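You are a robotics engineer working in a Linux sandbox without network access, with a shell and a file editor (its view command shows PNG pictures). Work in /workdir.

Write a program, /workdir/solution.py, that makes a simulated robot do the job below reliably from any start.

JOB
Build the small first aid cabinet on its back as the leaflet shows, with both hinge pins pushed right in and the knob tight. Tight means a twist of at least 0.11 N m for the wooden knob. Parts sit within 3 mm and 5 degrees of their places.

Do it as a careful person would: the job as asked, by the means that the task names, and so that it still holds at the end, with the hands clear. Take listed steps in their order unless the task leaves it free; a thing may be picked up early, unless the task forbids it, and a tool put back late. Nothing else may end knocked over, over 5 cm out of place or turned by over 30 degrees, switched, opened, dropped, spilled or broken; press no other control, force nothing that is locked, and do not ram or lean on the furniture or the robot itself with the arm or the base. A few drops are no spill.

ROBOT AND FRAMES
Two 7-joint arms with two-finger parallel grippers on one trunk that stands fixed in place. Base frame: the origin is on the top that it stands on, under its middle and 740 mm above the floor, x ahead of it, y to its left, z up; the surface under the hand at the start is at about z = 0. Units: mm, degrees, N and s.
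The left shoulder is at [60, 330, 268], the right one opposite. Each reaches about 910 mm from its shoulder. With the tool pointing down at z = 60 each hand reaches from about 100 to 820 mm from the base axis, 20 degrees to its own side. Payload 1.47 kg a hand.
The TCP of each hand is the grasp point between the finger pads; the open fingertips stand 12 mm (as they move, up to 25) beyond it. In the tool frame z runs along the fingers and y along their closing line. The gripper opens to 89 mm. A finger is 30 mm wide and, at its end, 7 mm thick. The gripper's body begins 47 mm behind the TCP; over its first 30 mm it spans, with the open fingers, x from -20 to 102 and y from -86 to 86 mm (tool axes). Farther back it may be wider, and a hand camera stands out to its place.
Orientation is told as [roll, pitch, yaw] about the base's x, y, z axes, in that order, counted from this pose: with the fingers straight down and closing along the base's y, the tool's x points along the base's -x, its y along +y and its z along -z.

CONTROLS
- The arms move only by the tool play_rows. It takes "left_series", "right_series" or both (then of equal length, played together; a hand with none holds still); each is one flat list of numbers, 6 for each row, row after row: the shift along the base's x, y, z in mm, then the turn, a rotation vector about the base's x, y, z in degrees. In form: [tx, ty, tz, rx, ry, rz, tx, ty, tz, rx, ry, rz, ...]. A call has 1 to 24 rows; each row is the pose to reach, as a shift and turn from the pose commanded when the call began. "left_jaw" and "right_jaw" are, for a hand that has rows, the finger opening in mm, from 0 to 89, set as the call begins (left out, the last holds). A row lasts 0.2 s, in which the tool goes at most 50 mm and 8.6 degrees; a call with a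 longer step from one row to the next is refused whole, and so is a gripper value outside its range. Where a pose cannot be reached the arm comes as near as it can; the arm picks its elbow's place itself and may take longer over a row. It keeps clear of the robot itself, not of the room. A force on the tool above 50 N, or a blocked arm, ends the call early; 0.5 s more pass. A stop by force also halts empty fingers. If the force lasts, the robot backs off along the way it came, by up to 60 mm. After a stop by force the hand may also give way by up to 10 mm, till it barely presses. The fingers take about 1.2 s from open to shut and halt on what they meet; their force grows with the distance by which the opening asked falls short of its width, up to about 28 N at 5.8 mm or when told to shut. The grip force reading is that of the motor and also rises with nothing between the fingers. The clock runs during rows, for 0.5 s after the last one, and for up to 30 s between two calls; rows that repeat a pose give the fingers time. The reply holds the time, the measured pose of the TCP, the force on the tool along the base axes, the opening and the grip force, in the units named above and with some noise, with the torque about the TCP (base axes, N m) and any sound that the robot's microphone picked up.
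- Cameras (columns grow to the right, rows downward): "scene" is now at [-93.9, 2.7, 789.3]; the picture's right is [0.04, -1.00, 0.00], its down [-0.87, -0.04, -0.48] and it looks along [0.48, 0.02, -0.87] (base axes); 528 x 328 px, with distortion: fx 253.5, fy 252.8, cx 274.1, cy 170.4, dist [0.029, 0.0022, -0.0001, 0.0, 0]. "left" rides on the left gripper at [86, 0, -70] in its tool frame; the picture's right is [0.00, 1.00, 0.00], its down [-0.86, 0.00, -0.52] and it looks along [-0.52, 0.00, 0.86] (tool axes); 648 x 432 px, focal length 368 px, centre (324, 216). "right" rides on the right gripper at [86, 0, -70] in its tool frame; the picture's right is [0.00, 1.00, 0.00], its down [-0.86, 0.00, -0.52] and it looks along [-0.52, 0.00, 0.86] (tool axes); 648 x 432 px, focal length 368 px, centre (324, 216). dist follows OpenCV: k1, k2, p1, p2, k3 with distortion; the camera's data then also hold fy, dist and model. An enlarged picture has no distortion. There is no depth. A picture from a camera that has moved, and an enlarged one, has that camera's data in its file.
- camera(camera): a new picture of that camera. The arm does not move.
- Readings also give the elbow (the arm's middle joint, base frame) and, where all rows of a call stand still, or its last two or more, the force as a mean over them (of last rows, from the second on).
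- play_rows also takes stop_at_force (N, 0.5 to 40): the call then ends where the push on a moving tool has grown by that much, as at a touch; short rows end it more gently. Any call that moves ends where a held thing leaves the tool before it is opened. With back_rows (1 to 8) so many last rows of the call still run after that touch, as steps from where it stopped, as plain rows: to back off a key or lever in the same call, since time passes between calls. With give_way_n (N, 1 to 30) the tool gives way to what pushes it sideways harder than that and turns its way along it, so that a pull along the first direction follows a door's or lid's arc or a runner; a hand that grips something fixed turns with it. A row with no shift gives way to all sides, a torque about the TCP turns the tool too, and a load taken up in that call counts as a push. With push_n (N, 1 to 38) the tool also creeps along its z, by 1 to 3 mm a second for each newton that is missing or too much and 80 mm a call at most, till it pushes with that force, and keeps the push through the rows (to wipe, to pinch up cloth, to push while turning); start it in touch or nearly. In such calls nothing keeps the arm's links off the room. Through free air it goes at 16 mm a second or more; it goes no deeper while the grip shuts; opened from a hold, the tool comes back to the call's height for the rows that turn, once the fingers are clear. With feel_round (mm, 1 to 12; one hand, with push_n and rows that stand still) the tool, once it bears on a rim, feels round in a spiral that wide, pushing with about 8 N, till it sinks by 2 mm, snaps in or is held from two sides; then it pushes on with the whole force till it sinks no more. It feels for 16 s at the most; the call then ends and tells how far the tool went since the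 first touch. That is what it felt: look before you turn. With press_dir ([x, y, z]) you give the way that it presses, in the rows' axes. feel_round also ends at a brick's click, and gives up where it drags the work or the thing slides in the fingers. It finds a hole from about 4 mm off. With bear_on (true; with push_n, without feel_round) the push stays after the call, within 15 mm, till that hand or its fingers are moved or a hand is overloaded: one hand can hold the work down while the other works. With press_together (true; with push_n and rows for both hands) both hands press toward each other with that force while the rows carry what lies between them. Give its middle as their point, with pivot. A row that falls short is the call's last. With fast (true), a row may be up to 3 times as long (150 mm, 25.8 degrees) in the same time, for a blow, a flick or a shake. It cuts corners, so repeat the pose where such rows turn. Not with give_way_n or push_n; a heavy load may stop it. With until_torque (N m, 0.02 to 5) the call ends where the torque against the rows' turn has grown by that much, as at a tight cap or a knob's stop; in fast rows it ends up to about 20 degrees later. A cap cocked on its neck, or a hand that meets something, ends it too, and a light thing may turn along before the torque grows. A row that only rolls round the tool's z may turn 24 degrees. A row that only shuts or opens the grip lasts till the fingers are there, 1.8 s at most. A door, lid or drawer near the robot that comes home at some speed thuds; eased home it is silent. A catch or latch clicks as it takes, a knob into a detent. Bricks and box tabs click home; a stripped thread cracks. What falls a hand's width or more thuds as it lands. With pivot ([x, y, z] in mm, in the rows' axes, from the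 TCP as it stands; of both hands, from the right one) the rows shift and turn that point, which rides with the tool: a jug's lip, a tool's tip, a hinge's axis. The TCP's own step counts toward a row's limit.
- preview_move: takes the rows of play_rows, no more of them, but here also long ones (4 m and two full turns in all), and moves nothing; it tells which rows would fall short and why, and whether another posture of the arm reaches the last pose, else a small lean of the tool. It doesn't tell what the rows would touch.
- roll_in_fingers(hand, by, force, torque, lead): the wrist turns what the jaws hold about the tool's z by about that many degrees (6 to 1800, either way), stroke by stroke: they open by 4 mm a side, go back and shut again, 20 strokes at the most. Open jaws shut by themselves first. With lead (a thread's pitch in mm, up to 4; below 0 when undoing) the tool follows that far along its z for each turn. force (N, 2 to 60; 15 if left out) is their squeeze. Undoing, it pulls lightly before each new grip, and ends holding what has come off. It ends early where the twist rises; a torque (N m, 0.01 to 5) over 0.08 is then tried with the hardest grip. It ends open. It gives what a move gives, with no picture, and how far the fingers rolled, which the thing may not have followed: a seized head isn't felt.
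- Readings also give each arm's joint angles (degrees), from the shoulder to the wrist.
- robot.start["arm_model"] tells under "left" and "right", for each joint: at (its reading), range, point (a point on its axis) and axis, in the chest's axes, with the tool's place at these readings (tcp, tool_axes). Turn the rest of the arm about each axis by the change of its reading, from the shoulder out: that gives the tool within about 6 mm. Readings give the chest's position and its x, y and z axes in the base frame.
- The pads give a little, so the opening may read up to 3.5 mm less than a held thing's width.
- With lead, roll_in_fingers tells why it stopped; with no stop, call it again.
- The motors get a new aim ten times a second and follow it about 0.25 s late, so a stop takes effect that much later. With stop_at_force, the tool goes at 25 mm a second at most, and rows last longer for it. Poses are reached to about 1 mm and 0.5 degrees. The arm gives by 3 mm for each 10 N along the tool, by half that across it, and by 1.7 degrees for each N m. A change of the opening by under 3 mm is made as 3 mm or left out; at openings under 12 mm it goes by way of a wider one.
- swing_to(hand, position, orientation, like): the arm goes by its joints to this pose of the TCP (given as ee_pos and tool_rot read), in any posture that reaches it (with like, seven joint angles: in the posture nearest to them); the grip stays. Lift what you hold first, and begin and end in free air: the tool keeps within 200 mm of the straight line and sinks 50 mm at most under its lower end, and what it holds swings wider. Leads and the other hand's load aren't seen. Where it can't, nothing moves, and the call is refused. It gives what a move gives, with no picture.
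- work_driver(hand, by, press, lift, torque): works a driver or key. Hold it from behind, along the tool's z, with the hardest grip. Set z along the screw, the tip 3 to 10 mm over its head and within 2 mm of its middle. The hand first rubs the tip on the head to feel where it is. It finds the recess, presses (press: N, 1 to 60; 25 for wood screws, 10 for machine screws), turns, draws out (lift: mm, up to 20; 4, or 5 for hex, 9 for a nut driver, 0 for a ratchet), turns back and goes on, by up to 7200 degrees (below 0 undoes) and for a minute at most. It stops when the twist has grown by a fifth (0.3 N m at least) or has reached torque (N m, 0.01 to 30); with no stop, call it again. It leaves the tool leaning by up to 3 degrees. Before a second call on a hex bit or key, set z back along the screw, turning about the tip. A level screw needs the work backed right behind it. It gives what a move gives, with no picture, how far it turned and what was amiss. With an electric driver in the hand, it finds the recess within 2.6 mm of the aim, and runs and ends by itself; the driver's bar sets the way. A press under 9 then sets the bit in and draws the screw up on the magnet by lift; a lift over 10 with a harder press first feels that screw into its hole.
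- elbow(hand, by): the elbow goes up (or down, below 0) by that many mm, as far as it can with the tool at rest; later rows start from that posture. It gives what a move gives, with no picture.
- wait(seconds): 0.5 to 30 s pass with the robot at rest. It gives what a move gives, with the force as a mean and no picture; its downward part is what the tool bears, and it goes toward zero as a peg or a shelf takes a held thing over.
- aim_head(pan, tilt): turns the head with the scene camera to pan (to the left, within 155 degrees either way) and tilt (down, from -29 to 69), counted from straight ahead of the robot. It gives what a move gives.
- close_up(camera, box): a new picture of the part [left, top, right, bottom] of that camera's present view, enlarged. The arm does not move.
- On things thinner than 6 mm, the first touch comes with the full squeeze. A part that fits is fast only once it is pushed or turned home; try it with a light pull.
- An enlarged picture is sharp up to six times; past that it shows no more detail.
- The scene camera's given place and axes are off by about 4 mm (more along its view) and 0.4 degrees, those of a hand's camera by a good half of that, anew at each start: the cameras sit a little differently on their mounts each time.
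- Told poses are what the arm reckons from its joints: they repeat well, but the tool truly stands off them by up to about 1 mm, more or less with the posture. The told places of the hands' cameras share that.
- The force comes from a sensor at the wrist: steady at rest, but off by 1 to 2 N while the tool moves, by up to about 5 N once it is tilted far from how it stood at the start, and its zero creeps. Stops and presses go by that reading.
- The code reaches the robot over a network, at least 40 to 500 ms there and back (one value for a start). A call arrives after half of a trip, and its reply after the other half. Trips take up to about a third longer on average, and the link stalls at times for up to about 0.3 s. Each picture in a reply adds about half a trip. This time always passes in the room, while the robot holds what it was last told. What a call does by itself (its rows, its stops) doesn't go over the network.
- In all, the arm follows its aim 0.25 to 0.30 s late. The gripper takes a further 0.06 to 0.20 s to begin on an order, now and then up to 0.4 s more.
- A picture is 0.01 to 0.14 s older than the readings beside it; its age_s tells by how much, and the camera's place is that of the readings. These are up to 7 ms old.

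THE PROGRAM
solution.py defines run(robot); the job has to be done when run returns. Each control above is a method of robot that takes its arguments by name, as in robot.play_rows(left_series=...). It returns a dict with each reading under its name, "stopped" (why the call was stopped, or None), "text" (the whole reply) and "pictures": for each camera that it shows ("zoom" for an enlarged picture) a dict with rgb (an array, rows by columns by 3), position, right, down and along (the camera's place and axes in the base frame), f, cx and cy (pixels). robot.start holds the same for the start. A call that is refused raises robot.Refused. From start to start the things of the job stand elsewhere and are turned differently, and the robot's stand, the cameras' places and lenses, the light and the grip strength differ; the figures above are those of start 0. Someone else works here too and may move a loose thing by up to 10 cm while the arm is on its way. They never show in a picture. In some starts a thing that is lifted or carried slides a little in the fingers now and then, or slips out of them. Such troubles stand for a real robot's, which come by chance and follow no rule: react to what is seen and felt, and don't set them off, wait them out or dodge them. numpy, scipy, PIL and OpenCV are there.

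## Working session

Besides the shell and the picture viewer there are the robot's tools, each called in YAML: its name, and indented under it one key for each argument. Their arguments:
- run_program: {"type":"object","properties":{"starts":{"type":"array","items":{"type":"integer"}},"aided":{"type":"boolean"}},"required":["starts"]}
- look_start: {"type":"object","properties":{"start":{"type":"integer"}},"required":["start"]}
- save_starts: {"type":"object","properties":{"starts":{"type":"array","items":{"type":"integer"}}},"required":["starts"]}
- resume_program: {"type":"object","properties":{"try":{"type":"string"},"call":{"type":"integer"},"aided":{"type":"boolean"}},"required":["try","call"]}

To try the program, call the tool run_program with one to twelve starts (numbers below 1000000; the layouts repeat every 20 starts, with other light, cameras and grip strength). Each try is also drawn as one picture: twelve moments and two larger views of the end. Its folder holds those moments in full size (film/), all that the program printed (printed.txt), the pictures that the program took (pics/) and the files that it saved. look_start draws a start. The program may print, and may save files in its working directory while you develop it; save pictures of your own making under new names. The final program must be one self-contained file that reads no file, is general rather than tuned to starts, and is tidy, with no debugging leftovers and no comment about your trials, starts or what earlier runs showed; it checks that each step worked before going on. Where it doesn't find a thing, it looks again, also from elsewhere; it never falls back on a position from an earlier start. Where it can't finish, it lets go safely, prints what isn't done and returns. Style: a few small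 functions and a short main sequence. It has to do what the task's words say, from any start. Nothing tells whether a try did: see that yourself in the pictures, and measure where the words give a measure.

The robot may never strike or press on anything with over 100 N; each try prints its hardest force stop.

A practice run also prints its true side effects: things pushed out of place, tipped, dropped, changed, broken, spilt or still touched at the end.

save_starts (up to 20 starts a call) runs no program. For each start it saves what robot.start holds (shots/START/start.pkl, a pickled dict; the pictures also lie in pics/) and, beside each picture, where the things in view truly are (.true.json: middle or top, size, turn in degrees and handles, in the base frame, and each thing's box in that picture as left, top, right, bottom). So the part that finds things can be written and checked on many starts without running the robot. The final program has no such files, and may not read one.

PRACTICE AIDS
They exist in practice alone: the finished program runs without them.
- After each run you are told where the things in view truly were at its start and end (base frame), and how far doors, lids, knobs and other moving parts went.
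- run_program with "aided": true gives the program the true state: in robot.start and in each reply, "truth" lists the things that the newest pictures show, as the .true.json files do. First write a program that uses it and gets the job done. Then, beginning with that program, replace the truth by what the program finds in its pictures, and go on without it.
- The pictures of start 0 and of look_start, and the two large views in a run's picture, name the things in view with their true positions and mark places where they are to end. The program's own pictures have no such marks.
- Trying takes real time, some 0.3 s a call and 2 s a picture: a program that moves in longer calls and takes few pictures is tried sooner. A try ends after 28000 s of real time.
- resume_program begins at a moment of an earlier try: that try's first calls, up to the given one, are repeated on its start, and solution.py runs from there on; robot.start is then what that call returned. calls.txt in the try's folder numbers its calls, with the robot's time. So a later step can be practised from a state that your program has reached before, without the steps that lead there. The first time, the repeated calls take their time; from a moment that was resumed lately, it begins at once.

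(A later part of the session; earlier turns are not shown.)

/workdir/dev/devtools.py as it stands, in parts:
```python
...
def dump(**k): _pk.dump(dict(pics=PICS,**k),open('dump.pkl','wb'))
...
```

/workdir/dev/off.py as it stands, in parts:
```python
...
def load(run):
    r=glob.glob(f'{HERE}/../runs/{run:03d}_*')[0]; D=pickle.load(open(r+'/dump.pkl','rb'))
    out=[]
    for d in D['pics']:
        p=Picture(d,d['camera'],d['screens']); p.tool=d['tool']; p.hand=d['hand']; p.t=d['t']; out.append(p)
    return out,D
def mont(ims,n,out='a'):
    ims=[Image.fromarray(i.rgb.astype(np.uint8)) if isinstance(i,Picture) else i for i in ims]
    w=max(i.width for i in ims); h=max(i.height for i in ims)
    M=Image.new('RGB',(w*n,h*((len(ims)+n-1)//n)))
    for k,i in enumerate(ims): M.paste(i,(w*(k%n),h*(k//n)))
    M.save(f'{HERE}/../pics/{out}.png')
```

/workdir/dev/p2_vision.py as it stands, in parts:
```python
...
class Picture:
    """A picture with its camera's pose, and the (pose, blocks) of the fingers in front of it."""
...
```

```bash
cd /workdir; ls; ls dev; cat dev/mk.sh; cat dev/p0_head.py dev/p1_shapes.py
```

```text
dev
pics
runs
shots
solution.py
start0
tab.py
Ml.pkl
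Mr.pkl
c1.py
c2.py
c3.py
devtools.py
geo.py
kin.py
lib0.py
m1.py
mk.sh
mont.py
off.py
p0_head.py
p1_shapes.py
p2_vision.py
p3_hands.py
t1.py
t2.py
t3.py
t4.py
t5.py
t6.py
t7.py
t_common.py
v1.py
#!/bin/bash
# mk.sh [extra files]: builds solution.py
cd /workdir/dev; cat p[0-9]_*.py "$@" > ../solution.py; python3 -m py_compile ../solution.py && rm -rf ../__pycache__
"""Builds the first aid cabinet of the leaflet, lying on its back.

Every part is found by fitting its outline to pictures of the hand cameras. A pose is a 4 x 4
matrix in mm. A part's origin is the middle of its top face, with x along its length and z up.
"""
import itertools

import cv2
import numpy as np
from scipy.spatial.transform import Rotation


class Trouble(Exception):
    """A step did not work."""


# ---------------------------------------------------------------- poses

def pose(x=0.0, y=0.0, z=0.0, yaw=0.0, pitch=0.0, roll=0.0):
    T = np.eye(4)
    T[:3, :3] = Rotation.from_euler("xyz", [roll, pitch, yaw], degrees=True).as_matrix()
    T[:3, 3] = x, y, z
    return T


def nudge(step):
    """The pose for a shift and a rotation vector in degrees."""
    T = pose(*step[:3])
    T[:3, :3] = Rotation.from_rotvec(step[3:], degrees=True).as_matrix()
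    return T


def as_step(T):
    return np.r_[T[:3, 3], Rotation.from_matrix(T[:3, :3]).as_rotvec(degrees=True)]


def inv(T):
    return np.linalg.inv(T)


def apply(T, points):
    return np.asarray(points, float) @ T[:3, :3].T + T[:3, 3]


def yaw_of(T):
    return np.degrees(np.arctan2(T[1, 0], T[0, 0]))


def wrap(angle):
    return (angle + 180) % 360 - 180


def unit(v):
    return v / np.maximum(np.linalg.norm(v, axis=-1, keepdims=True), 1e-9)


# ---------------------------------------------------------------- shapes of the parts

# Weights of red, green and blue under which a material is brighter than what is around it.
PALE, RED, GREEN, BRASS = (0.5, 0.5, 0), (1.5, -1.5, 0), (-1, 1, 0), (0.7, 0, -0.7)


def edge(a, b, out, tint, gap=4.0):
    """Rows of [point, tangent, outward direction, tint] along a straight edge."""
    a, b = np.array(a, float), np.array(b, float)
    count = max(2, round(np.linalg.norm(b - a) / gap))
    points = a + (b - a) * ((np.arange(count) + 1) / (count + 1))[:, None]
    return np.c_[points, np.tile(np.r_[unit(b - a), out, tint], (count, 1))]


def outline(corners, z=0.0, tint=PALE, gap=4.0):
    """The rim of a level face, anticlockwise round the material."""
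    corners = np.c_[corners, np.full(len(corners), z)]
    return np.vstack([edge(a, b, np.cross(unit(b - a), (0, 0, 1)), tint, gap)
                      for a, b in zip(corners, np.roll(corners, -1, 0))])


def rectangle(length, width, x=0.0, y=0.0):
    return [(x + i * length / 2, y + j * width / 2) for i, j in ((-1, -1), (1, -1), (1, 1), (-1, 1))]


def block(length, width, top, foot, x=0.0, y=0.0):
    return [(x - length / 2, y - width / 2, foot), (x + length / 2, y + width / 2, top)]


class Shape:
    """What shows of a part (fixed edges, and contours that depend on the eye) and what it hides."""

    def __init__(self, edges, blocks, contours=()):
        self.edges = np.vstack([np.zeros((0, 12)), *edges])
        self.blocks, self.contours = np.array(blocks, float), contours

    def seen_from(self, eye):
        return np.vstack([self.edges, *(contour(eye) for contour in self.contours)])


def board(length, thick, height, cuts=(), cut_width=13, cut_depth=5, extra=()):
    """A board on edge, with grooves or notches at the given places in its +y face."""
    corners = rectangle(length, thick)
    for x in sorted(cuts, reverse=True):
        a, b, c, d = rectangle(cut_width, cut_depth, x, (thick - cut_depth) / 2)
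        corners[-1:-1] = c, b, a, d
    return Shape([outline(corners, gap=3)], [block(length, thick, 0, -height), *extra])


def turned(profile, tint, frame=np.eye(4)):
    """The contour, for any eye, of a round piece given by (radius, z) from foot to top."""
    profile = np.array(profile, float)
    normals = unit(np.diff(profile, axis=0))[:, ::-1] * (1, -1)
    angles = np.linspace(0, 2 * np.pi, 36, endpoint=False)
    radial = np.c_[np.cos(angles), np.sin(angles), 0 * angles]

    def contour(eye):
        eye = apply(inv(frame), eye)
        facing = [n[0] * (radial @ eye - r) + n[1] * (eye[2] - z) > 0 for (r, z), n in zip(profile, normals)]
        rows = []
        for i, (r, z) in enumerate(profile[1:-1]):
            n = normals[i] + normals[i + 1]
            rim = np.c_[r * radial + (0, 0, z), np.cross((0, 0, 1), radial), n[0] * radial + (0, 0, n[1]), [tint] * 36]
            rows.append(rim[facing[i] != facing[i + 1]])
        for (r, z), (r2, z2), n in zip(profile, profile[1:], normals):
            cosine = (r * n[0] - n[1] * (eye[2] - z)) / (n[0] * np.hypot(*eye[:2]) + 1e-9)
            for turn in (-1, 1) if abs(cosine) < 1 else ():
                out = pose(yaw=np.degrees(np.arctan2(eye[1], eye[0]) + turn * np.arccos(cosine)))[:3, 0]
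                rows.append(edge(r * out + (0, 0, z), r2 * out + (0, 0, z2), out, tint, gap=1.5))
        return carried(frame, np.vstack(rows))
    return contour


def carried(T, rows):
    return np.c_[apply(T, rows[:, :3]), rows[:, 3:6] @ T[:3, :3].T, rows[:, 6:9] @ T[:3, :3].T, rows[:, 9:]]


END_X, SHELF_X, RAIL_X, SIDE_Y = (-126, 126), (-42, 42), (-100, -16, 68), 83
GROOVES = END_X + SHELF_X
MORTISES = [rectangle(41, 13, x, y)[::-1] for x in (-85, 85) for y in (-SIDE_Y, SIDE_Y)]

PANEL = Shape([outline(c) for c in [rectangle(280, 190), *MORTISES]], [block(280, 190, 0, -12)])
HINGE_SIDE = board(280, 12, 66, GROOVES + RAIL_X, extra=[block(18, 14, 12, -18, x, -13) for x in (-131, 131)])
PLAIN_SIDE = board(280, 12, 66, GROOVES + tuple(-x for x in RAIL_X))
END_BOARD = board(163, 12, 66)
SHELF = board(163, 12, 58, [0], 10, 4)
DIVIDER = board(79, 9, 50)
RAIL = Shape([outline(rectangle(163, 12), tint=RED, gap=3)], [block(163, 12, 0, -12)])
CROSS = [apply(pose(yaw=yaw), (x, y, 0))[:2] for yaw in (0, 90, 180, 270) for x, y in ((33, -11), (33, 11), (11, 11))]
DOOR = Shape([outline(rectangle(280, 178)), outline(rectangle(200, 104)[::-1]), outline(CROSS, 12, GREEN)],
             [block(280, 178, 0, -12), block(66, 22, 12, 0), block(22, 66, 12, 0),
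              *(block(18, 36, 2, -12, x, -85) for x in (-112.5, 112.5))])
KNOB = Shape([], [block(21, 21, -4, -14)], [turned([(0, -14), (15, -14), (15, -4), (0, 0)], RED),
                                           turned([(0, -30), (9, -30), (9, -14)], RED)])
PIN = Shape([], [block(14, 8, 4, -4, 7.5)], [turned([(0, 0), (5, 0), (6, 1), (6, 14), (5, 15), (0, 15)], BRASS, pose(pitch=90)),
                                            turned([(0, -39), (1.2, -39), (2.5, -35), (2.5, 0)], (-.7, 0, 1), pose(pitch=90))])


def joined(parts):
    """One shape from (shape, pose) pairs that stand square to each other."""
    edges, blocks = [], []
    for shape, T in parts:
        edges.append(carried(T, shape.edges))
        blocks.extend(np.sort(apply(T, shape.blocks), axis=1))
    return Shape(edges, blocks)
```

```bash
cd /workdir; cat dev/p2_vision.py dev/p3_hands.py
```

```text
# ---------------------------------------------------------------- seeing

class Picture:
    """A picture with its camera's pose, and the (pose, blocks) of the fingers in front of it."""

    def __init__(self, data, camera, screens=()):
        self.rgb = data["rgb"].astype(np.float32)
        self.f, self.centre = data["f"], np.array([data["cx"], data["cy"]]) - 0.5
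        self.camera, self.screens = camera, list(screens)

    def project(self, points):
        p = apply(inv(self.camera), points)
        return self.centre + self.f * p[..., :2] / np.maximum(p[..., 2:], 1)

    def colours(self, uv):
        return cv2.remap(self.rgb, uv.astype(np.float32), None, cv2.INTER_LINEAR, borderMode=cv2.BORDER_REPLICATE)

    def shows(self, points, screens=()):
        """Which of the points are in the picture and behind none of the blocks."""
        uv = self.project(points)
        clear = np.all((uv > 3) & (uv < np.array(self.rgb.shape[1::-1]) - 4), axis=1)
        for T, blocks in [*self.screens, *screens]:
            eye = apply(inv(T), self.camera[:3, 3])
            rays = apply(inv(T), points) - eye + 1e-9
            ends = (blocks - eye)[:, :, None] / rays
            enter, leave = ends.min(1).max(2), ends.max(1).min(2)
            clear &= ~np.any((enter < leave) & (leave > 0) & (enter < 1 - 1.5 / np.linalg.norm(rays, axis=1)), axis=0)
        return clear


def match_edges(pic, shape, T, reach, screens):
    """For the shape's edge points in view: the point, the outward normal in the picture,
    the pixels by which the edge truly lies farther out, and its contrast."""
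    rows = shape.seen_from(apply(inv(T), pic.camera[:3, 3]))
    rows = rows[pic.shows(apply(T, rows[:, :3]), [(T, shape.blocks), *screens])]
    if not len(rows):
        return np.zeros((0, 3)), np.zeros((0, 2)), np.zeros(0), np.zeros(0)
    points = apply(T, rows[:, :3])
    uv = pic.project(points)
    along, out = (pic.project(apply(T, rows[:, :3] + rows[:, k:k + 3])) - uv for k in (3, 6))
    normal = unit(along)[:, ::-1] * (1, -1)
    normal *= np.where(np.sum(normal * out, 1) < 0, -1, 1)[:, None]
    width = np.clip(reach * pic.f / np.linalg.norm(points - pic.camera[:3, 3], axis=1), 2, 30)
    steps = np.arange(-width.max() - 4, width.max() + 4, 0.5)
    lines = uv[:, None] + steps[:, None] * normal[:, None]
    colours = sum(pic.colours(lines + k * along[:, None]) for k in (-0.8, -0.4, 0, 0.4, 0.8)) / 5
    drop, light_drop = (-cv2.GaussianBlur(np.gradient(np.einsum("nsc,nc->ns", c, rows[:, 9:]), axis=1), (0, 1), 1.2)
                        for c in (7 * colours, colours ** 2.4))
    peak = (drop[:, 1:-1] >= drop[:, :-2]) & (drop[:, 1:-1] > drop[:, 2:]) & (abs(steps[1:-1]) < width[:, None] + 0.5)
    merit = np.where(peak, drop[:, 1:-1], 0) * np.exp(-0.5 * (steps[1:-1] / width[:, None]) ** 2)
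    i, k = np.arange(len(rows)), merit.argmax(1) + 1
    contrast = np.where(merit.max(1) > 0, drop[i, k], 0)
    # A blurred edge is centred where the light, not the pixel value, falls fastest.
    k = np.clip(k, 3, len(steps) - 4)
    k += np.argmax([light_drop[i, k + j] for j in range(-2, 3)], axis=0) - 2
    before, top, after = (light_drop[i, k + j] for j in (-1, 0, 1))
    offset = steps[k] + 0.25 * np.clip((after - before) / np.maximum(2 * top - before - after, 1e-6), -1, 1)
    return points, normal, offset, contrast


def edge_slopes(pic, points, normal, frame):
    """How each edge point moves along its normal when the frame that carries it is nudged."""
    p = apply(inv(pic.camera), points)
    grad = np.c_[normal, -np.sum(normal * p[:, :2], 1) / p[:, 2]] * pic.f / p[:, 2:]
    grad = grad @ pic.camera[:3, :3].T @ frame[:3, :3]
    return np.c_[grad, np.radians(np.cross(apply(inv(frame), points), grad))]


def edge_weights(offset, contrast, slack):
    return np.clip((contrast - 5) / 25, 0, 1) / (1 + (offset / slack) ** 2) ** 2


def fit(shape, guess, pics, spread, screens=(), reach=6.0):
    """The pose near the guess that suits the pictures best, and the share of edge points that
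    agree with it. spread is how far the guess may be off along and about its six axes."""
    T, bleed = guess, 0.0
    prior = np.diag(1 / np.r_[spread, 0.1] ** 2)
    for now in np.geomspace(reach, 0.5, 9):
        H, g = prior.copy(), -prior @ np.r_[as_step(inv(guess) @ T), bleed]
        seen = agree = 0
        for pic in pics:
            points, normal, offset, contrast = match_edges(pic, shape, T, now, screens)
            scale = pic.f / np.linalg.norm(points - pic.camera[:3, 3], axis=1)
            J = np.c_[edge_slopes(pic, points, normal, T), np.ones(len(points))]
            w = edge_weights(offset - bleed, contrast, np.maximum(0.8 * now * scale, 0.8))
            H += J.T @ (J * w[:, None])
            g += J.T @ (w * (offset - bleed))
            seen += len(points)
            agree += np.sum((abs(offset - bleed) < np.maximum(0.5 * scale, 1)) & (contrast > 8))
        step = np.linalg.solve(H, g)
        T, bleed = T @ nudge(step[:6]), bleed + step[6]
    return T, agree / max(seen, 20)


def fit_mount(shape, guess, pics):
    """The error in the camera's pose that makes its pictures of one level shape agree, and that shape's pose."""
    T, error, told = guess, np.eye(4), [pic.camera for pic in pics]
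    prior = np.diag(1 / np.array([20, 20, 0.5, 0.1, 0.1, 5, 3, 3, 3, 0.3, 0.3, 0.3]) ** 2)
    for reach in np.geomspace(8, 1, 10):
        H, g = prior.copy(), -prior @ np.r_[as_step(inv(guess) @ T), as_step(error)]
        for pic in pics:
            points, normal, offset, contrast = match_edges(pic, shape, T, reach, [])
            J = np.c_[edge_slopes(pic, points, normal, T), -edge_slopes(pic, points, normal, pic.camera)]
            w = 0.1 * edge_weights(offset, contrast, reach)
            H += J.T @ (J * w[:, None])
            g += J.T @ (w * offset)
        step = np.linalg.solve(H, g)
        T, error = T @ nudge(step[:6]), error @ nudge(step[6:])
        for pic, camera in zip(pics, told):
            pic.camera = camera @ error
    return error, T


# ---------------------------------------------------------------- hands

def camera_pose(data):
    T = pose(*data["position"])
    T[:3, :3] = Rotation.from_matrix(np.c_[data["right"], data["down"], data["along"]]).as_matrix()
    return T


def finger_reach(opening):
    """How far the fingertips stand beyond the grasp point."""
    return np.interp(opening, [12, 30, 45, 60, 70, 89], [25.2, 25, 23.8, 21, 18.5, 12])


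class Hand:
    """One arm. Its pose has z up along the fingers, y along their closing line, and the camera towards -x."""

    def __init__(self, robot, name):
        self.robot, self.name, self.side = robot, name, 1 if name == "left" else -1
        self.reading = robot.start
        self.aim = self.now()
        self.mount = inv(self.aim) @ camera_pose(robot.start["pictures"][name])

    def read(self, key):
        return np.array(self.reading[f"{self.name}_{key}"])

    def now(self):
        return pose(*self.read("ee_pos"), *self.read("tool_rot")[::-1])

    def unwound(self, T):
        """The yaw of a pose, counted the way that the wrist gets there."""
        middle = np.degrees(np.arctan2(T[1, 3] - 330 * self.side, T[0, 3] - 60)) + 180 * self.side
        return middle + wrap(yaw_of(T) - middle)

    def play(self, poses, jaw=None, **options):
        """Goes through the poses, a row each; tells whether that was stopped."""
        start = self.aim
        steps = np.round([np.r_[T[:3, 3] - start[:3, 3], as_step(T @ inv(start))[3:]] for T in poses], 1)
        options[f"{self.name}_series"] = steps.ravel().tolist()
        if jaw is not None:
            options[f"{self.name}_jaw"] = float(jaw)
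        self.reading = self.robot.play_rows(**options)
        self.aim = pose(*start[:3, 3] + steps[-1, :3])
        self.aim[:3, :3] = (nudge(steps[-1]) @ start)[:3, :3]
        self.catch_up()
        return bool(self.reading["stopped"])

    def catch_up(self):
        """Keeps the reckoned aim of the arm as close to its reading as the arm follows."""
        now = self.now()
        lag = as_step(inv(now) @ self.aim)
        slack = np.array([1, 1, 1, 0.4, 0.4, 0.4])
        self.aim = now @ nudge(np.where(abs(lag) > 2 * slack, 0, np.clip(lag, -slack, slack)))

    def move(self, goal, stride=40.0, settle=1, **options):
        """A straight move that turns the wrist the way it can; tells whether it was stopped."""
        start = self.aim
        yaws = self.unwound(start), self.unwound(goal)
        lean, shift = pose(yaw=-yaws[0]) @ start, goal[:3, 3] - start[:3, 3]
        tilt = as_step(pose(yaw=-yaws[1]) @ goal @ inv(lean))[3:]
        count = int(max(np.linalg.norm(shift) / stride, np.hypot(yaws[1] - yaws[0], np.linalg.norm(tilt)) / 7)) + 1
        path = []
        for share in np.arange(1, count + 1) / count:
            T = pose(yaw=yaws[0] + share * (yaws[1] - yaws[0])) @ nudge(np.r_[0, 0, 0, share * tilt]) @ lean
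            T[:3, 3] = start[:3, 3] + share * shift
            path.append(T)
        path += [goal] * settle
        for i in range(0, len(path), 22):
            if self.play(path[i:i + 22], **options):
                return True
            miss = as_step(inv(path[i:i + 22][-1]) @ self.aim)
            if np.abs(miss).max() > 4:
                raise Trouble(f"the {self.name} hand cannot reach its goal")
        return False

    def grip(self, opening):
        self.play([self.aim], jaw=opening)
        return float(self.read("grip_width"))

    def look(self, box=None):
        if box is None:
            data = self.robot.camera(camera=self.name)["pictures"][self.name]
        else:
            data = self.robot.close_up(camera=self.name, box=box)["pictures"]["zoom"]
        half = self.read("grip_width") / 2
        fingers = [block(34, 18, 47, -finger_reach(2 * half) - 2, 0, s * (half + 8)) for s in (-1, 1)]
        links = [block(36, 60, 47, 12, 0, s * (half + 29)) for s in (-1, 1)]
        return Picture(data, self.now() @ self.mount, [(self.now(), np.array(fingers + links))])

    def viewpoint(self, target, distance, yaw, tilt=0.0):
        """The pose from which the camera looks at a point, tilt degrees forward of straight down."""
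        T = pose(yaw=yaw, pitch=31 - tilt)
        T[:3, 3] = target - apply(T @ self.mount, (0, 0, distance))
        return T
```

```bash
cd /workdir; cat dev/devtools.py dev/t_common.py dev/t7.py dev/off.py; nproc; free -g
```

```text
# ---- dev only
import pickle as _pk
np.set_printoptions(precision=2,suppress=True,linewidth=170)
PICS=[]
_look=Hand.look
def _lk(self,*a,**k):
    p=_look(self,*a,**k)
    PICS.append(dict(rgb=p.rgb.astype(np.uint8),f=p.f,cx=p.centre[0]+.5,cy=p.centre[1]+.5,camera=p.camera.copy(),screens=p.screens,hand=self.name,tool=self.now(),t=self.reading['t']))
    p.n=len(PICS)-1
    return p
Hand.look=_lk
def dump(**k): _pk.dump(dict(pics=PICS,**k),open('dump.pkl','wb'))
def xyy(T): return np.r_[T[:3,3],Rotation.from_matrix(T[:3,:3]).as_euler('xyz',degrees=True)]
def truth(robot,name):
    out={}
    for t in robot.start['truth']['things'] if isinstance(robot.start['truth'],dict) else robot.start['truth']:
        if t['name']==name: out[tuple(t['centre'])]=pose(t['centre'][0],t['centre'][1],t['foot_top_z'][1],t['yaw'])
    return sorted(out.values(),key=lambda T:T[1,3])
def st(h,tag=''): print(tag,h.reading['t'],xyy(h.now()),'F',h.read('contact_force'),'M',h.read('ft_torque'),h.read('grip_width'),h.read('finger_force'),(h.reading['stopped'] or '')[:60],[l for l in h.reading['text'].split('\n') if 'sound' in l or 'hear' in l or 'reach' in l])
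def wake(robot,mounts={}):
    s=dict(robot.wait(seconds=.5)); s['pictures']={n:robot.camera(camera=n)['pictures'][n] for n in ('left','right')}
    robot.start.update(s)
    hs=Hand(robot,'left'),Hand(robot,'right')
    for h in hs:
        if h.name in mounts: h.mount=np.array(mounts[h.name])
    return hs
def truths(robot,name,cam='scene'):
    robot.start['truth']=robot.camera(camera=cam)['truth']
    return truth(robot,name)
def from_xyy(v): return pose(*v[:3],v[5],v[4],v[3])
_LOG=open('log.txt','w')
_play=Hand.play
def _pl(self,poses,jaw=None,**o):
    r=_play(self,poses,jaw,**o)
    _LOG.write(f"--- {self.name} rows={len(poses)} jaw={jaw} {o} goal={xyy(poses[-1])} got={xyy(self.now())}\n"+'\n'.join(l for l in self.reading['text'].split('\n') if not l.startswith(('left_','right_','chest','head ')) or l.startswith(self.name+'_') and ('force' in l or 'joint' in l or 'torque' in l or 'width' in l))+'\n'); _LOG.flush()
    return r
Hand.play=_pl
def tr(robot,*names,cam='scene'):
    t=robot.camera(camera=cam)['truth']
    for t in t['things'] if isinstance(t,dict) else t:
        if any(n in t['name'] for n in names): print('     true',t['name'],t['centre'],t['yaw'],t['tilt'])
def travel(h,goal,z=200,settle=2):
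    up=h.aim.copy(); up[2,3]=max(z,up[2,3]); h.move(up,settle=0)
    over=goal.copy(); over[2,3]=max(z,over[2,3]); h.move(over,settle=0)
    h.move(goal,settle=settle)
def level(T): return pose(*T[:3,3],yaw_of(T))
BUILT=[(PANEL,np.eye(4)),(HINGE_SIDE,pose(0,-83,66)),(PLAIN_SIDE,pose(0,83,66,180)),(END_BOARD,pose(126,0,66,-90)),(END_BOARD,pose(-126,0,66,-90)),(SHELF,pose(-42,0,58,-90)),(SHELF,pose(42,0,58,90))]
def insert(h,rel,target,depth,rng=np.random.default_rng(0),force=10):
    goal=level(target)@inv(rel)
    for k in range(4):
        off=pose(*(rng.normal(0,.5,2) if k>0 else (0,0)))
        h.move(pose(z=depth+3)@goal@off,settle=1)
        e0=as_step(inv(target)@h.now()@rel)
        stop=h.move(pose(z=depth-4)@goal@off,stride=1.5,stop_at_force=3)
        e=as_step(inv(target)@h.now()@rel)
        print('   peck',e0[:2],e-[0,0,depth,0,0,0],'STOP' if stop else 'in  ',h.read('contact_force'),h.read('ft_torque'))
        if not stop: break
    else:
        h.move(pose(z=depth+1)@goal); h.play([h.aim]*2,push_n=8,feel_round=3); print(h.reading['text'][-400:]); print(as_step(inv(target)@h.now()@rel))
    stop=h.move(pose(z=-4)@goal,stride=5,stop_at_force=force); st(h,'seat'); print(as_step(inv(target)@h.now()@rel))
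MOUNTS=dict(left=from_xyy([-86.23,0.93,72.31,148.9,-0.06,89.9]).tolist(),right=from_xyy([-86.4,-2.74,71.39,148.99,-0.09,90.08]).tolist())
def zoom(h,p,k):
    pic=h.look(); u,v=pic.project(p); w,hh=324/k,216/k
    u=np.clip(u,w,648-w); v=np.clip(v,hh,432-hh)
    return h.look([int(u-w),int(v-hh),int(u+w),int(v+hh)])
def alltruth(robot,t,out):
    for t in t['things'] if isinstance(t,dict) else t: out[(t['name'],tuple(t['centre']))]=t
def run(robot):
    L,R=Hand(robot,'left'),Hand(robot,'right'); TR={}
    _cam=robot.camera
    def cam(**k):
        r=_cam(**k); alltruth(robot,r['truth'],TR); return r
    robot.camera=cam
    panel=truth(robot,'cabinet back panel')[0]
    R.move(R.viewpoint((380,-400,0),440,-180,15),settle=2)
    for h in (L,R):
        s=h.side
        h.move(h.viewpoint((330,0,0),440,90*s,10),settle=2); h.look()
        pics=[]
        for yaw,tilt,x,y,d in [(45,5,-60,0,340),(45,25,70,30,300),(130,15,0,60,280),(180,25,-70,0,300),(180,10,70,-20,330),(240,20,0,-50,300)]:
            h.move(h.viewpoint(apply(panel,(x*s,y,0)),d,yaw*s,tilt),settle=2); pics.append(h.look())
        error,panel=fit_mount(PANEL,panel,pics); h.mount=h.mount@error
        for p in pics: PICS[p.n]['camera']=p.camera
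        print('cal',h.name,as_step(error),xyy(panel))
        if h is R:
            for v in [((200,-20,0),400,-90,10),((220,-20,0),400,-180,25)]:
                h.move(h.viewpoint(*v),settle=2); h.look()
            for x,y,yaw in [(99,63,-90),(99,63,90),(84,-42,-90),(84,-42,90),(130,170,-90),(126,-178,-90)]:
                G=pose(x,y,26.5,yaw); rows=[]
                for T in (pose(z=200)@G,G):
                    rows+=list(np.r_[T[:3,3]-h.aim[:3,3],as_step(T@inv(h.aim))[3:]])
                r=robot.preview_move(right_series=rows); print(x,y,yaw,{k:v for k,v in r.items() if k!='truth'})
        for v in ([((340,330,0),440,90,10),((340,330,0),440,180,15)] if h is L else [((380,-400,0),440,-90,10),((260,-440,0),300,-180,15),((380,-400,0),440,-180,15)]):
            h.move(h.viewpoint(*v),settle=2); h.look()
    dump(truth=list(TR.values()))
import sys,pickle,glob,json
import numpy as np
from PIL import Image, ImageDraw
import os
HERE=os.path.dirname(os.path.abspath(__file__))
for f in sorted(glob.glob(HERE+'/p[0-9]_*.py')): exec(compile(open(f).read(),f,'exec'))
np.set_printoptions(precision=2,suppress=True,linewidth=170)
def campose(d):
    T=np.eye(4); M=np.c_[d['right'],d['down'],d['along']]; T[:3,:3]=Rotation.from_matrix(M).as_matrix(); T[:3,3]=d['position']; return T
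def overlay(pic,shape,T,screens=(),k=2,im=None):
    if im is None: im=Image.fromarray(pic.rgb.astype(np.uint8)).resize((pic.rgb.shape[1]*k,pic.rgb.shape[0]*k),Image.BICUBIC)
    d=ImageDraw.Draw(im)
    P,n,o,c=match_edges(pic,shape,T,.5,screens)
    if len(P):
        for (u,v),oo,cc in zip((pic.project(P)+.5)*k,o,c):
            d.ellipse([u-1.5,v-1.5,u+1.5,v+1.5],fill='cyan' if abs(oo)<1 and cc>8 else 'red')
    return im
def xyy(T): return np.r_[T[:3,3],Rotation.from_matrix(T[:3,:3]).as_euler('xyz',degrees=True)]
def load(run):
    r=glob.glob(f'{HERE}/../runs/{run:03d}_*')[0]; D=pickle.load(open(r+'/dump.pkl','rb'))
    out=[]
    for d in D['pics']:
        p=Picture(d,d['camera'],d['screens']); p.tool=d['tool']; p.hand=d['hand']; p.t=d['t']; out.append(p)
    return out,D
def mont(ims,n,out='a'):
    ims=[Image.fromarray(i.rgb.astype(np.uint8)) if isinstance(i,Picture) else i for i in ims]
    w=max(i.width for i in ims); h=max(i.height for i in ims)
    M=Image.new('RGB',(w*n,h*((len(ims)+n-1)//n)))
    for k,i in enumerate(ims): M.paste(i,(w*(k%n),h*(k//n)))
    M.save(f'{HERE}/../pics/{out}.png')
2
               total        used        free      shared  buff/cache   available
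Mem:               3           0           3           0           0           3
Swap:              0           0           0
```

```bash
cd /workdir; cat dev/t4.py; echo ------; cat dev/t5.py; echo ------; cat dev/t6.py; echo -----; cat dev/kin.py; ls pics | tail -30; ls shots shots/0 shots/0/pics
```

```text
MOUNTS=dict(left=from_xyy([-86.23,0.93,72.31,148.9,-0.06,89.9]).tolist(),right=from_xyy([-86.4,-2.74,71.39,148.99,-0.09,90.08]).tolist())
def zoom(h,p,k):
    pic=h.look(); u,v=pic.project(p); w,hh=324/k,216/k
    u=np.clip(u,w,648-w); v=np.clip(v,hh,432-hh)
    return h.look([int(u-w),int(v-hh),int(u+w),int(v+hh)])
def run(robot):
    L,R=wake(robot,MOUNTS)
    panel=pose(388.05,40.2,12,-91.32)
    rel=pose(-.63,0,-18.83,0,.21)
    L.grip(89)
    travel(L,L.viewpoint(apply(panel,(-122,-97,72)),260,270,40),z=300)
    ajar=panel@pose(0,-97,72)@pose(roll=14)@pose(0,97,6)
    for x in (1.2,-1.2,0,0.3,-.3):
        R.move(ajar@pose(x,0,15)@inv(rel),settle=2); e0=as_step(inv(ajar)@R.now()@rel); m0=R.read('ft_torque')
        stop=R.move(ajar@pose(x,0,8)@inv(rel),stride=1,stop_at_force=2.5)
        e=as_step(inv(ajar)@R.now()@rel@pose(0,-97,-6)); print('peck',x,e0[:3],e[:3]+[0,97,6],e[3:],stop,R.read('contact_force'),R.read('ft_torque')-m0)
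        zoom(L,apply(panel,(-122,-97,72)),4)
        if not stop and abs(x)<1: break
    R.move(ajar@pose(x,0,1)@inv(rel),stride=2,stop_at_force=3); st(R,'in')
    R.play([panel@pose(x,-97,73)@pose(roll=a)@pose(0,97,6)@inv(rel) for a in (12,10,8,6,4,2,0,0)]); st(R,'flat')
    R.move(panel@pose(x,0,75)@inv(rel),stride=1,stop_at_force=4); st(R,'down'); zoom(L,apply(panel,(-122,-97,72)),4)
    R.grip(80); R.move(pose(z=80)@R.aim,settle=2)
    travel(L,pose(330,420,300,180),z=300)
    travel(R,R.viewpoint(apply(panel,(0,-20,78)),280,-180)); pic=R.look()
    D,s=fit(DOOR,panel@pose(0,0,78),[pic],[3,3,.3,.2,.1,1.5],reach=4); print('DOOR',xyy(inv(panel)@D),s)
    tr(robot,'door','side','rail','panel')
    R.move(pose(330,-420,300,-90))
    pins=truths(robot,'hinge pin',cam='right'); print(pins)
    T=pose(247,-405,13,-84)@pose(12)
    g=pose(16,0,20)
    travel(R,T@g@pose(0,0,40)); R.grip(24); pic=zoom(R,apply(T,(-12,0,0)),2)
    T,s=fit(PIN,T,[pic],[2,2,.1,.01,.01,2],reach=2); print('PIN',xyy(T),s)
    R.move(T@g,stop_at_force=5); st(R,'down'); R.grip(0); st(R,'shut')
    r=xyy(inv(R.now())@T); print(r); rel=pose(r[0],0,r[2],0,r[4])
    zoom(R,apply(T,(-12,0,0)),2)
    target=panel@pose(140,-97,72)
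    travel(R,target@pose(48)@inv(rel),z=170); zoom(R,apply(target,(0,0,0)),2)
    dump(panel=panel,rel=rel)
    for f in (3,5,8):
        stop=R.move(target@pose(-2)@inv(rel),stride=2,stop_at_force=f); st(R,'push'); print(as_step(inv(target)@R.now()@rel)); R.look()
        tr(robot,'door','side','rail','panel','pin',cam='right')
    dump(panel=panel,rel=rel)
------
def run(robot):
    L,R=wake(robot,MOUNTS)
    panel=pose(388.05,40.8,12,-91.4)
    R.grip(24); R.move(pose(z=60)@R.aim)
    T=pose(202,-409,13,-84)@pose(12)
    g=pose(18,0,20)
    travel(R,T@g@pose(0,0,40)); pic=zoom(R,apply(T,(-12,0,0)),2)
    T,s=fit(PIN,T,[pic],[2,2,.1,.01,.01,2],reach=2); print('PIN',xyy(T),s)
    R.move(T@g,stop_at_force=5); st(R,'down'); R.grip(0); st(R,'shut')
    r=xyy(inv(R.now())@T); print(r); rel=pose(r[0],0,r[2],0,r[4])
    target=panel@pose(-140.7,-97,72,180)
    travel(R,target@pose(48)@inv(rel),z=170); zoom(R,apply(target,(0,0,0)),2); print(R.read('joint angles'))
    for f in (4,5,):
        stop=R.move(target@pose(-2)@inv(rel),stride=2,stop_at_force=f); st(R,'push'); print(as_step(inv(target)@R.now()@rel))
        tr(robot,'door','side','rail','panel','pin',cam='right')
    R.grip(24); R.move(pose(z=60)@R.aim); R.grip(50)
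    T=pose(587,-291,30,-150); g=pose(z=9)
    travel(R,T@g@pose(z=50)); pic=zoom(R,T[:3,3],2)
    T,s=fit(KNOB,T,[pic],[3,3,.1,.01,.01,.01],reach=3); print('KNOB',xyy(T),s)
    R.move(T@g,stop_at_force=5); st(R,'down'); R.grip(0); st(R,'shut'); R.look()
    r=xyy(inv(R.now())@T); print(r); rel=pose(r[0],0,r[2])
    target=panel@pose(-.4,70.5,78+30,-60)
    travel(R,target@pose(z=25)@inv(rel),z=190); zoom(R,apply(target,(0,0,-10)),2)
    stop=R.move(target@inv(rel),stride=2,stop_at_force=3); st(R,'on'); print(as_step(inv(target)@R.now()@rel)); R.look()
    dump(panel=panel,rel=rel)
    tr(robot,'door','knob',cam='right')
    for k in range(4):
        R.reading=robot.roll_in_fingers(hand='right',by=1800,force=15,torque=0.18,lead=1.0); print(R.reading['text']); R.aim=R.now(); print(as_step(inv(target)@R.now()@rel))
        R.look(); tr(robot,'door','knob','panel',cam='right')
        if k>0: break
    dump(panel=panel,rel=rel)
------
def run(robot):
    L,R=wake(robot,MOUNTS)
    for k in range(2):
        R.reading=robot.roll_in_fingers(hand='right',by=1800,force=15,torque=0.16,lead=1.0); print([l for l in R.reading['text'].split('\n') if not l.startswith('left')]); print({k:v for k,v in R.reading.items() if not k.startswith(('left','right','text','truth'))}); R.aim=R.now()
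        tr(robot,'door','knob','panel','pin',cam='right')
        if k==0:
            R.grip(0); st(R,'grip')
            for a in range(2):
                stop=R.play([R.aim@pose(yaw=-k) for k in range(1,9)],until_torque=0.15); st(R,'twist'); print(R.reading['text'][-300:])
            R.grip(45)
    R.move(pose(z=100)@R.aim)
    travel(R,R.viewpoint(np.array([388,40,90.]),330,-180)); R.look(); tr(robot,'door','knob','panel','pin',cam='right')
-----
from off import *
from scipy.optimize import least_squares
S=pickle.load(open('../shots/0/start.pkl','rb'))
def fk(name,q):
    m=S['arm_model'][name]; T=np.eye(4); pts=[]
    for a,p,ax,v in zip(m['at'],m['point'],m['axis'],q):
        pts.append(apply(T,p)+[0,0,268])
        R=np.eye(4); R[:3,:3]=Rotation.from_rotvec(unit(np.array(ax))*(v-a),degrees=True).as_matrix()
        T=T@pose(*p)@R@pose(*-np.array(p))
    E=pose(*m['tcp']); E[:3,:3]=np.array(m['tool_axes']).T@np.diag([-1,1,-1])
    return pose(z=268)@T@E,pts
def ik(name,G,q0,fix=None):
    lo,hi=np.array(S['arm_model'][name]['range']).T
    def f(q):
        e=as_step(inv(G)@fk(name,q)[0])*[1,1,1,3,3,3]
        return np.r_[e,(q[2]-fix)*.3]
    r=least_squares(f,np.clip(q0,lo+1,hi-1),bounds=(lo,hi)); return r.x,np.abs(r.fun[:6]).max()
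if __name__=='__main__':
    for G in [pose(179,-424,33,-111),pose(126,-178,26.5,-87),pose(177,-466,33,-95),pose(130,-498,33,-125)]:
        print(xyy(G))
        az=np.degrees(np.arctan2(G[1,3]+330,G[0,3]-60))
        for q3 in (-120,-90,-70,-50,-30,0,30,50,70,90,120):
            q,e=ik('right',G,[az-q3,-70,q3,170,q3,90,-60],q3); print('  ',q3,q.round(),round(e,1),fk('right',q)[1][3].round())
a.png
b.png
b1.png
b2.png
b3.png
b4.png
mont0.png
mont1.png
shots:
0
1
10
11
12
13
14
15
16
17
18
19
2
3
4
5
6
7
8
9

shots/0:
pics
start.pkl

shots/0/pics:
000_left.json
000_left.png
000_left.true.json
000_right.json
000_right.png
000_right.true.json
000_scene.json
000_scene.png
000_scene.true.json
```

View /workdir/start0/pics/000_scene.png

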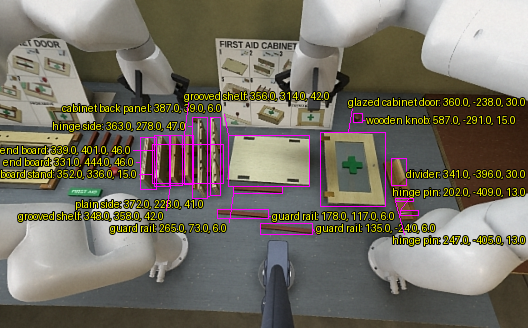

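```bash
cd /workdir/dev; cat > s0.py <<'E'
from off import *
def loadp(folder):
    D=pickle.load(open(folder+'/dump.pkl','rb')); out=[]
    for d in D['pics']:
        p=Picture(d,d['camera'],d['screens']); p.tool=d['tool']; p.hand=d['hand']; p.t=d['t']; out.append(p)
    return out,D
if __name__=='__main__':
    pics,D=loadp('../runs/017_start9')
    mont([pics[i] for i in (0,7,8,9,16,17,18,19,20)],3)
    for t in D['truth']: print(t['name'],t['centre'],t['yaw'],t['foot_top_z'],t['size'])
E
python3 s0.py
```

```text
cabinet back panel [367.0, 45.0, 6.0] -88.0 [0.0, 12.0] [280.0, 190.0, 12.0]
hinge side [339.0, 307.0, 47.0] 168.0 [2.0, 91.0] [280.0, 26.0, 89.0]
plain side [328.0, 257.0, 41.0] 168.0 [2.0, 79.0] [280.0, 12.0, 77.0]
end board [373.0, 472.0, 46.0] -102.0 [13.0, 79.0] [12.0, 163.0, 66.0]
grooved shelf [355.0, 386.0, 42.0] -102.0 [13.0, 71.0] [12.0, 163.0, 58.0]
end board [364.0, 429.0, 46.0] -102.0 [13.0, 79.0] [12.0, 163.0, 66.0]
grooved shelf [346.0, 343.0, 42.0] -102.0 [13.0, 71.0] [12.0, 163.0, 58.0]
divider [367.0, -418.0, 30.0] -13.0 [5.0, 55.0] [79.0, 9.0, 50.0]
guard rail [141.0, 31.0, 6.0] 10.0 [0.0, 12.0] [12.0, 163.0, 12.0]
guard rail [193.0, -109.0, 6.0] 2.0 [0.0, 12.0] [12.0, 163.0, 12.0]
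guard rail [239.0, 28.0, 6.0] 4.0 [0.0, 12.0] [12.0, 163.0, 12.0]
glazed cabinet door [360.0, -238.0, 30.0] 180.0 [18.0, 42.0] [280.0, 192.0, 24.0]
wooden knob [496.0, -375.0, 15.0] -109.0 [0.0, 30.0] [30.0, 30.0, 30.0]
pin block [313.0, -406.0, 8.0] -103.0 [0.0, 16.0] [56.0, 210.0, 16.0]
door rest [360.0, -245.0, 9.0] 0.0 [0.0, 18.0] [244.0, 130.0, 18.0]
leaflet [633.0, 37.0, 133.0] -90.0 [0.0, 265.0] [420.0, 193.0, 265.0]
board stand [351.0, 365.0, 15.0] -102.0 [0.0, 30.0] [256.0, 112.0, 30.0]
short glazing bead [415.0, 560.0, 9.0] -90.0 [0.0, 17.0] [11.0, 92.0, 17.0]
hinge pin [274.0, -397.0, 13.0] -103.0 [7.0, 19.0] [54.0, 12.0, 12.0]
red knob [305.0, 565.0, 16.0] -90.0 [0.0, 31.0] [32.0, 32.0, 31.0]
hinge pin [231.0, -387.0, 13.0] -103.0 [7.0, 19.0] [54.0, 12.0, 12.0]
```

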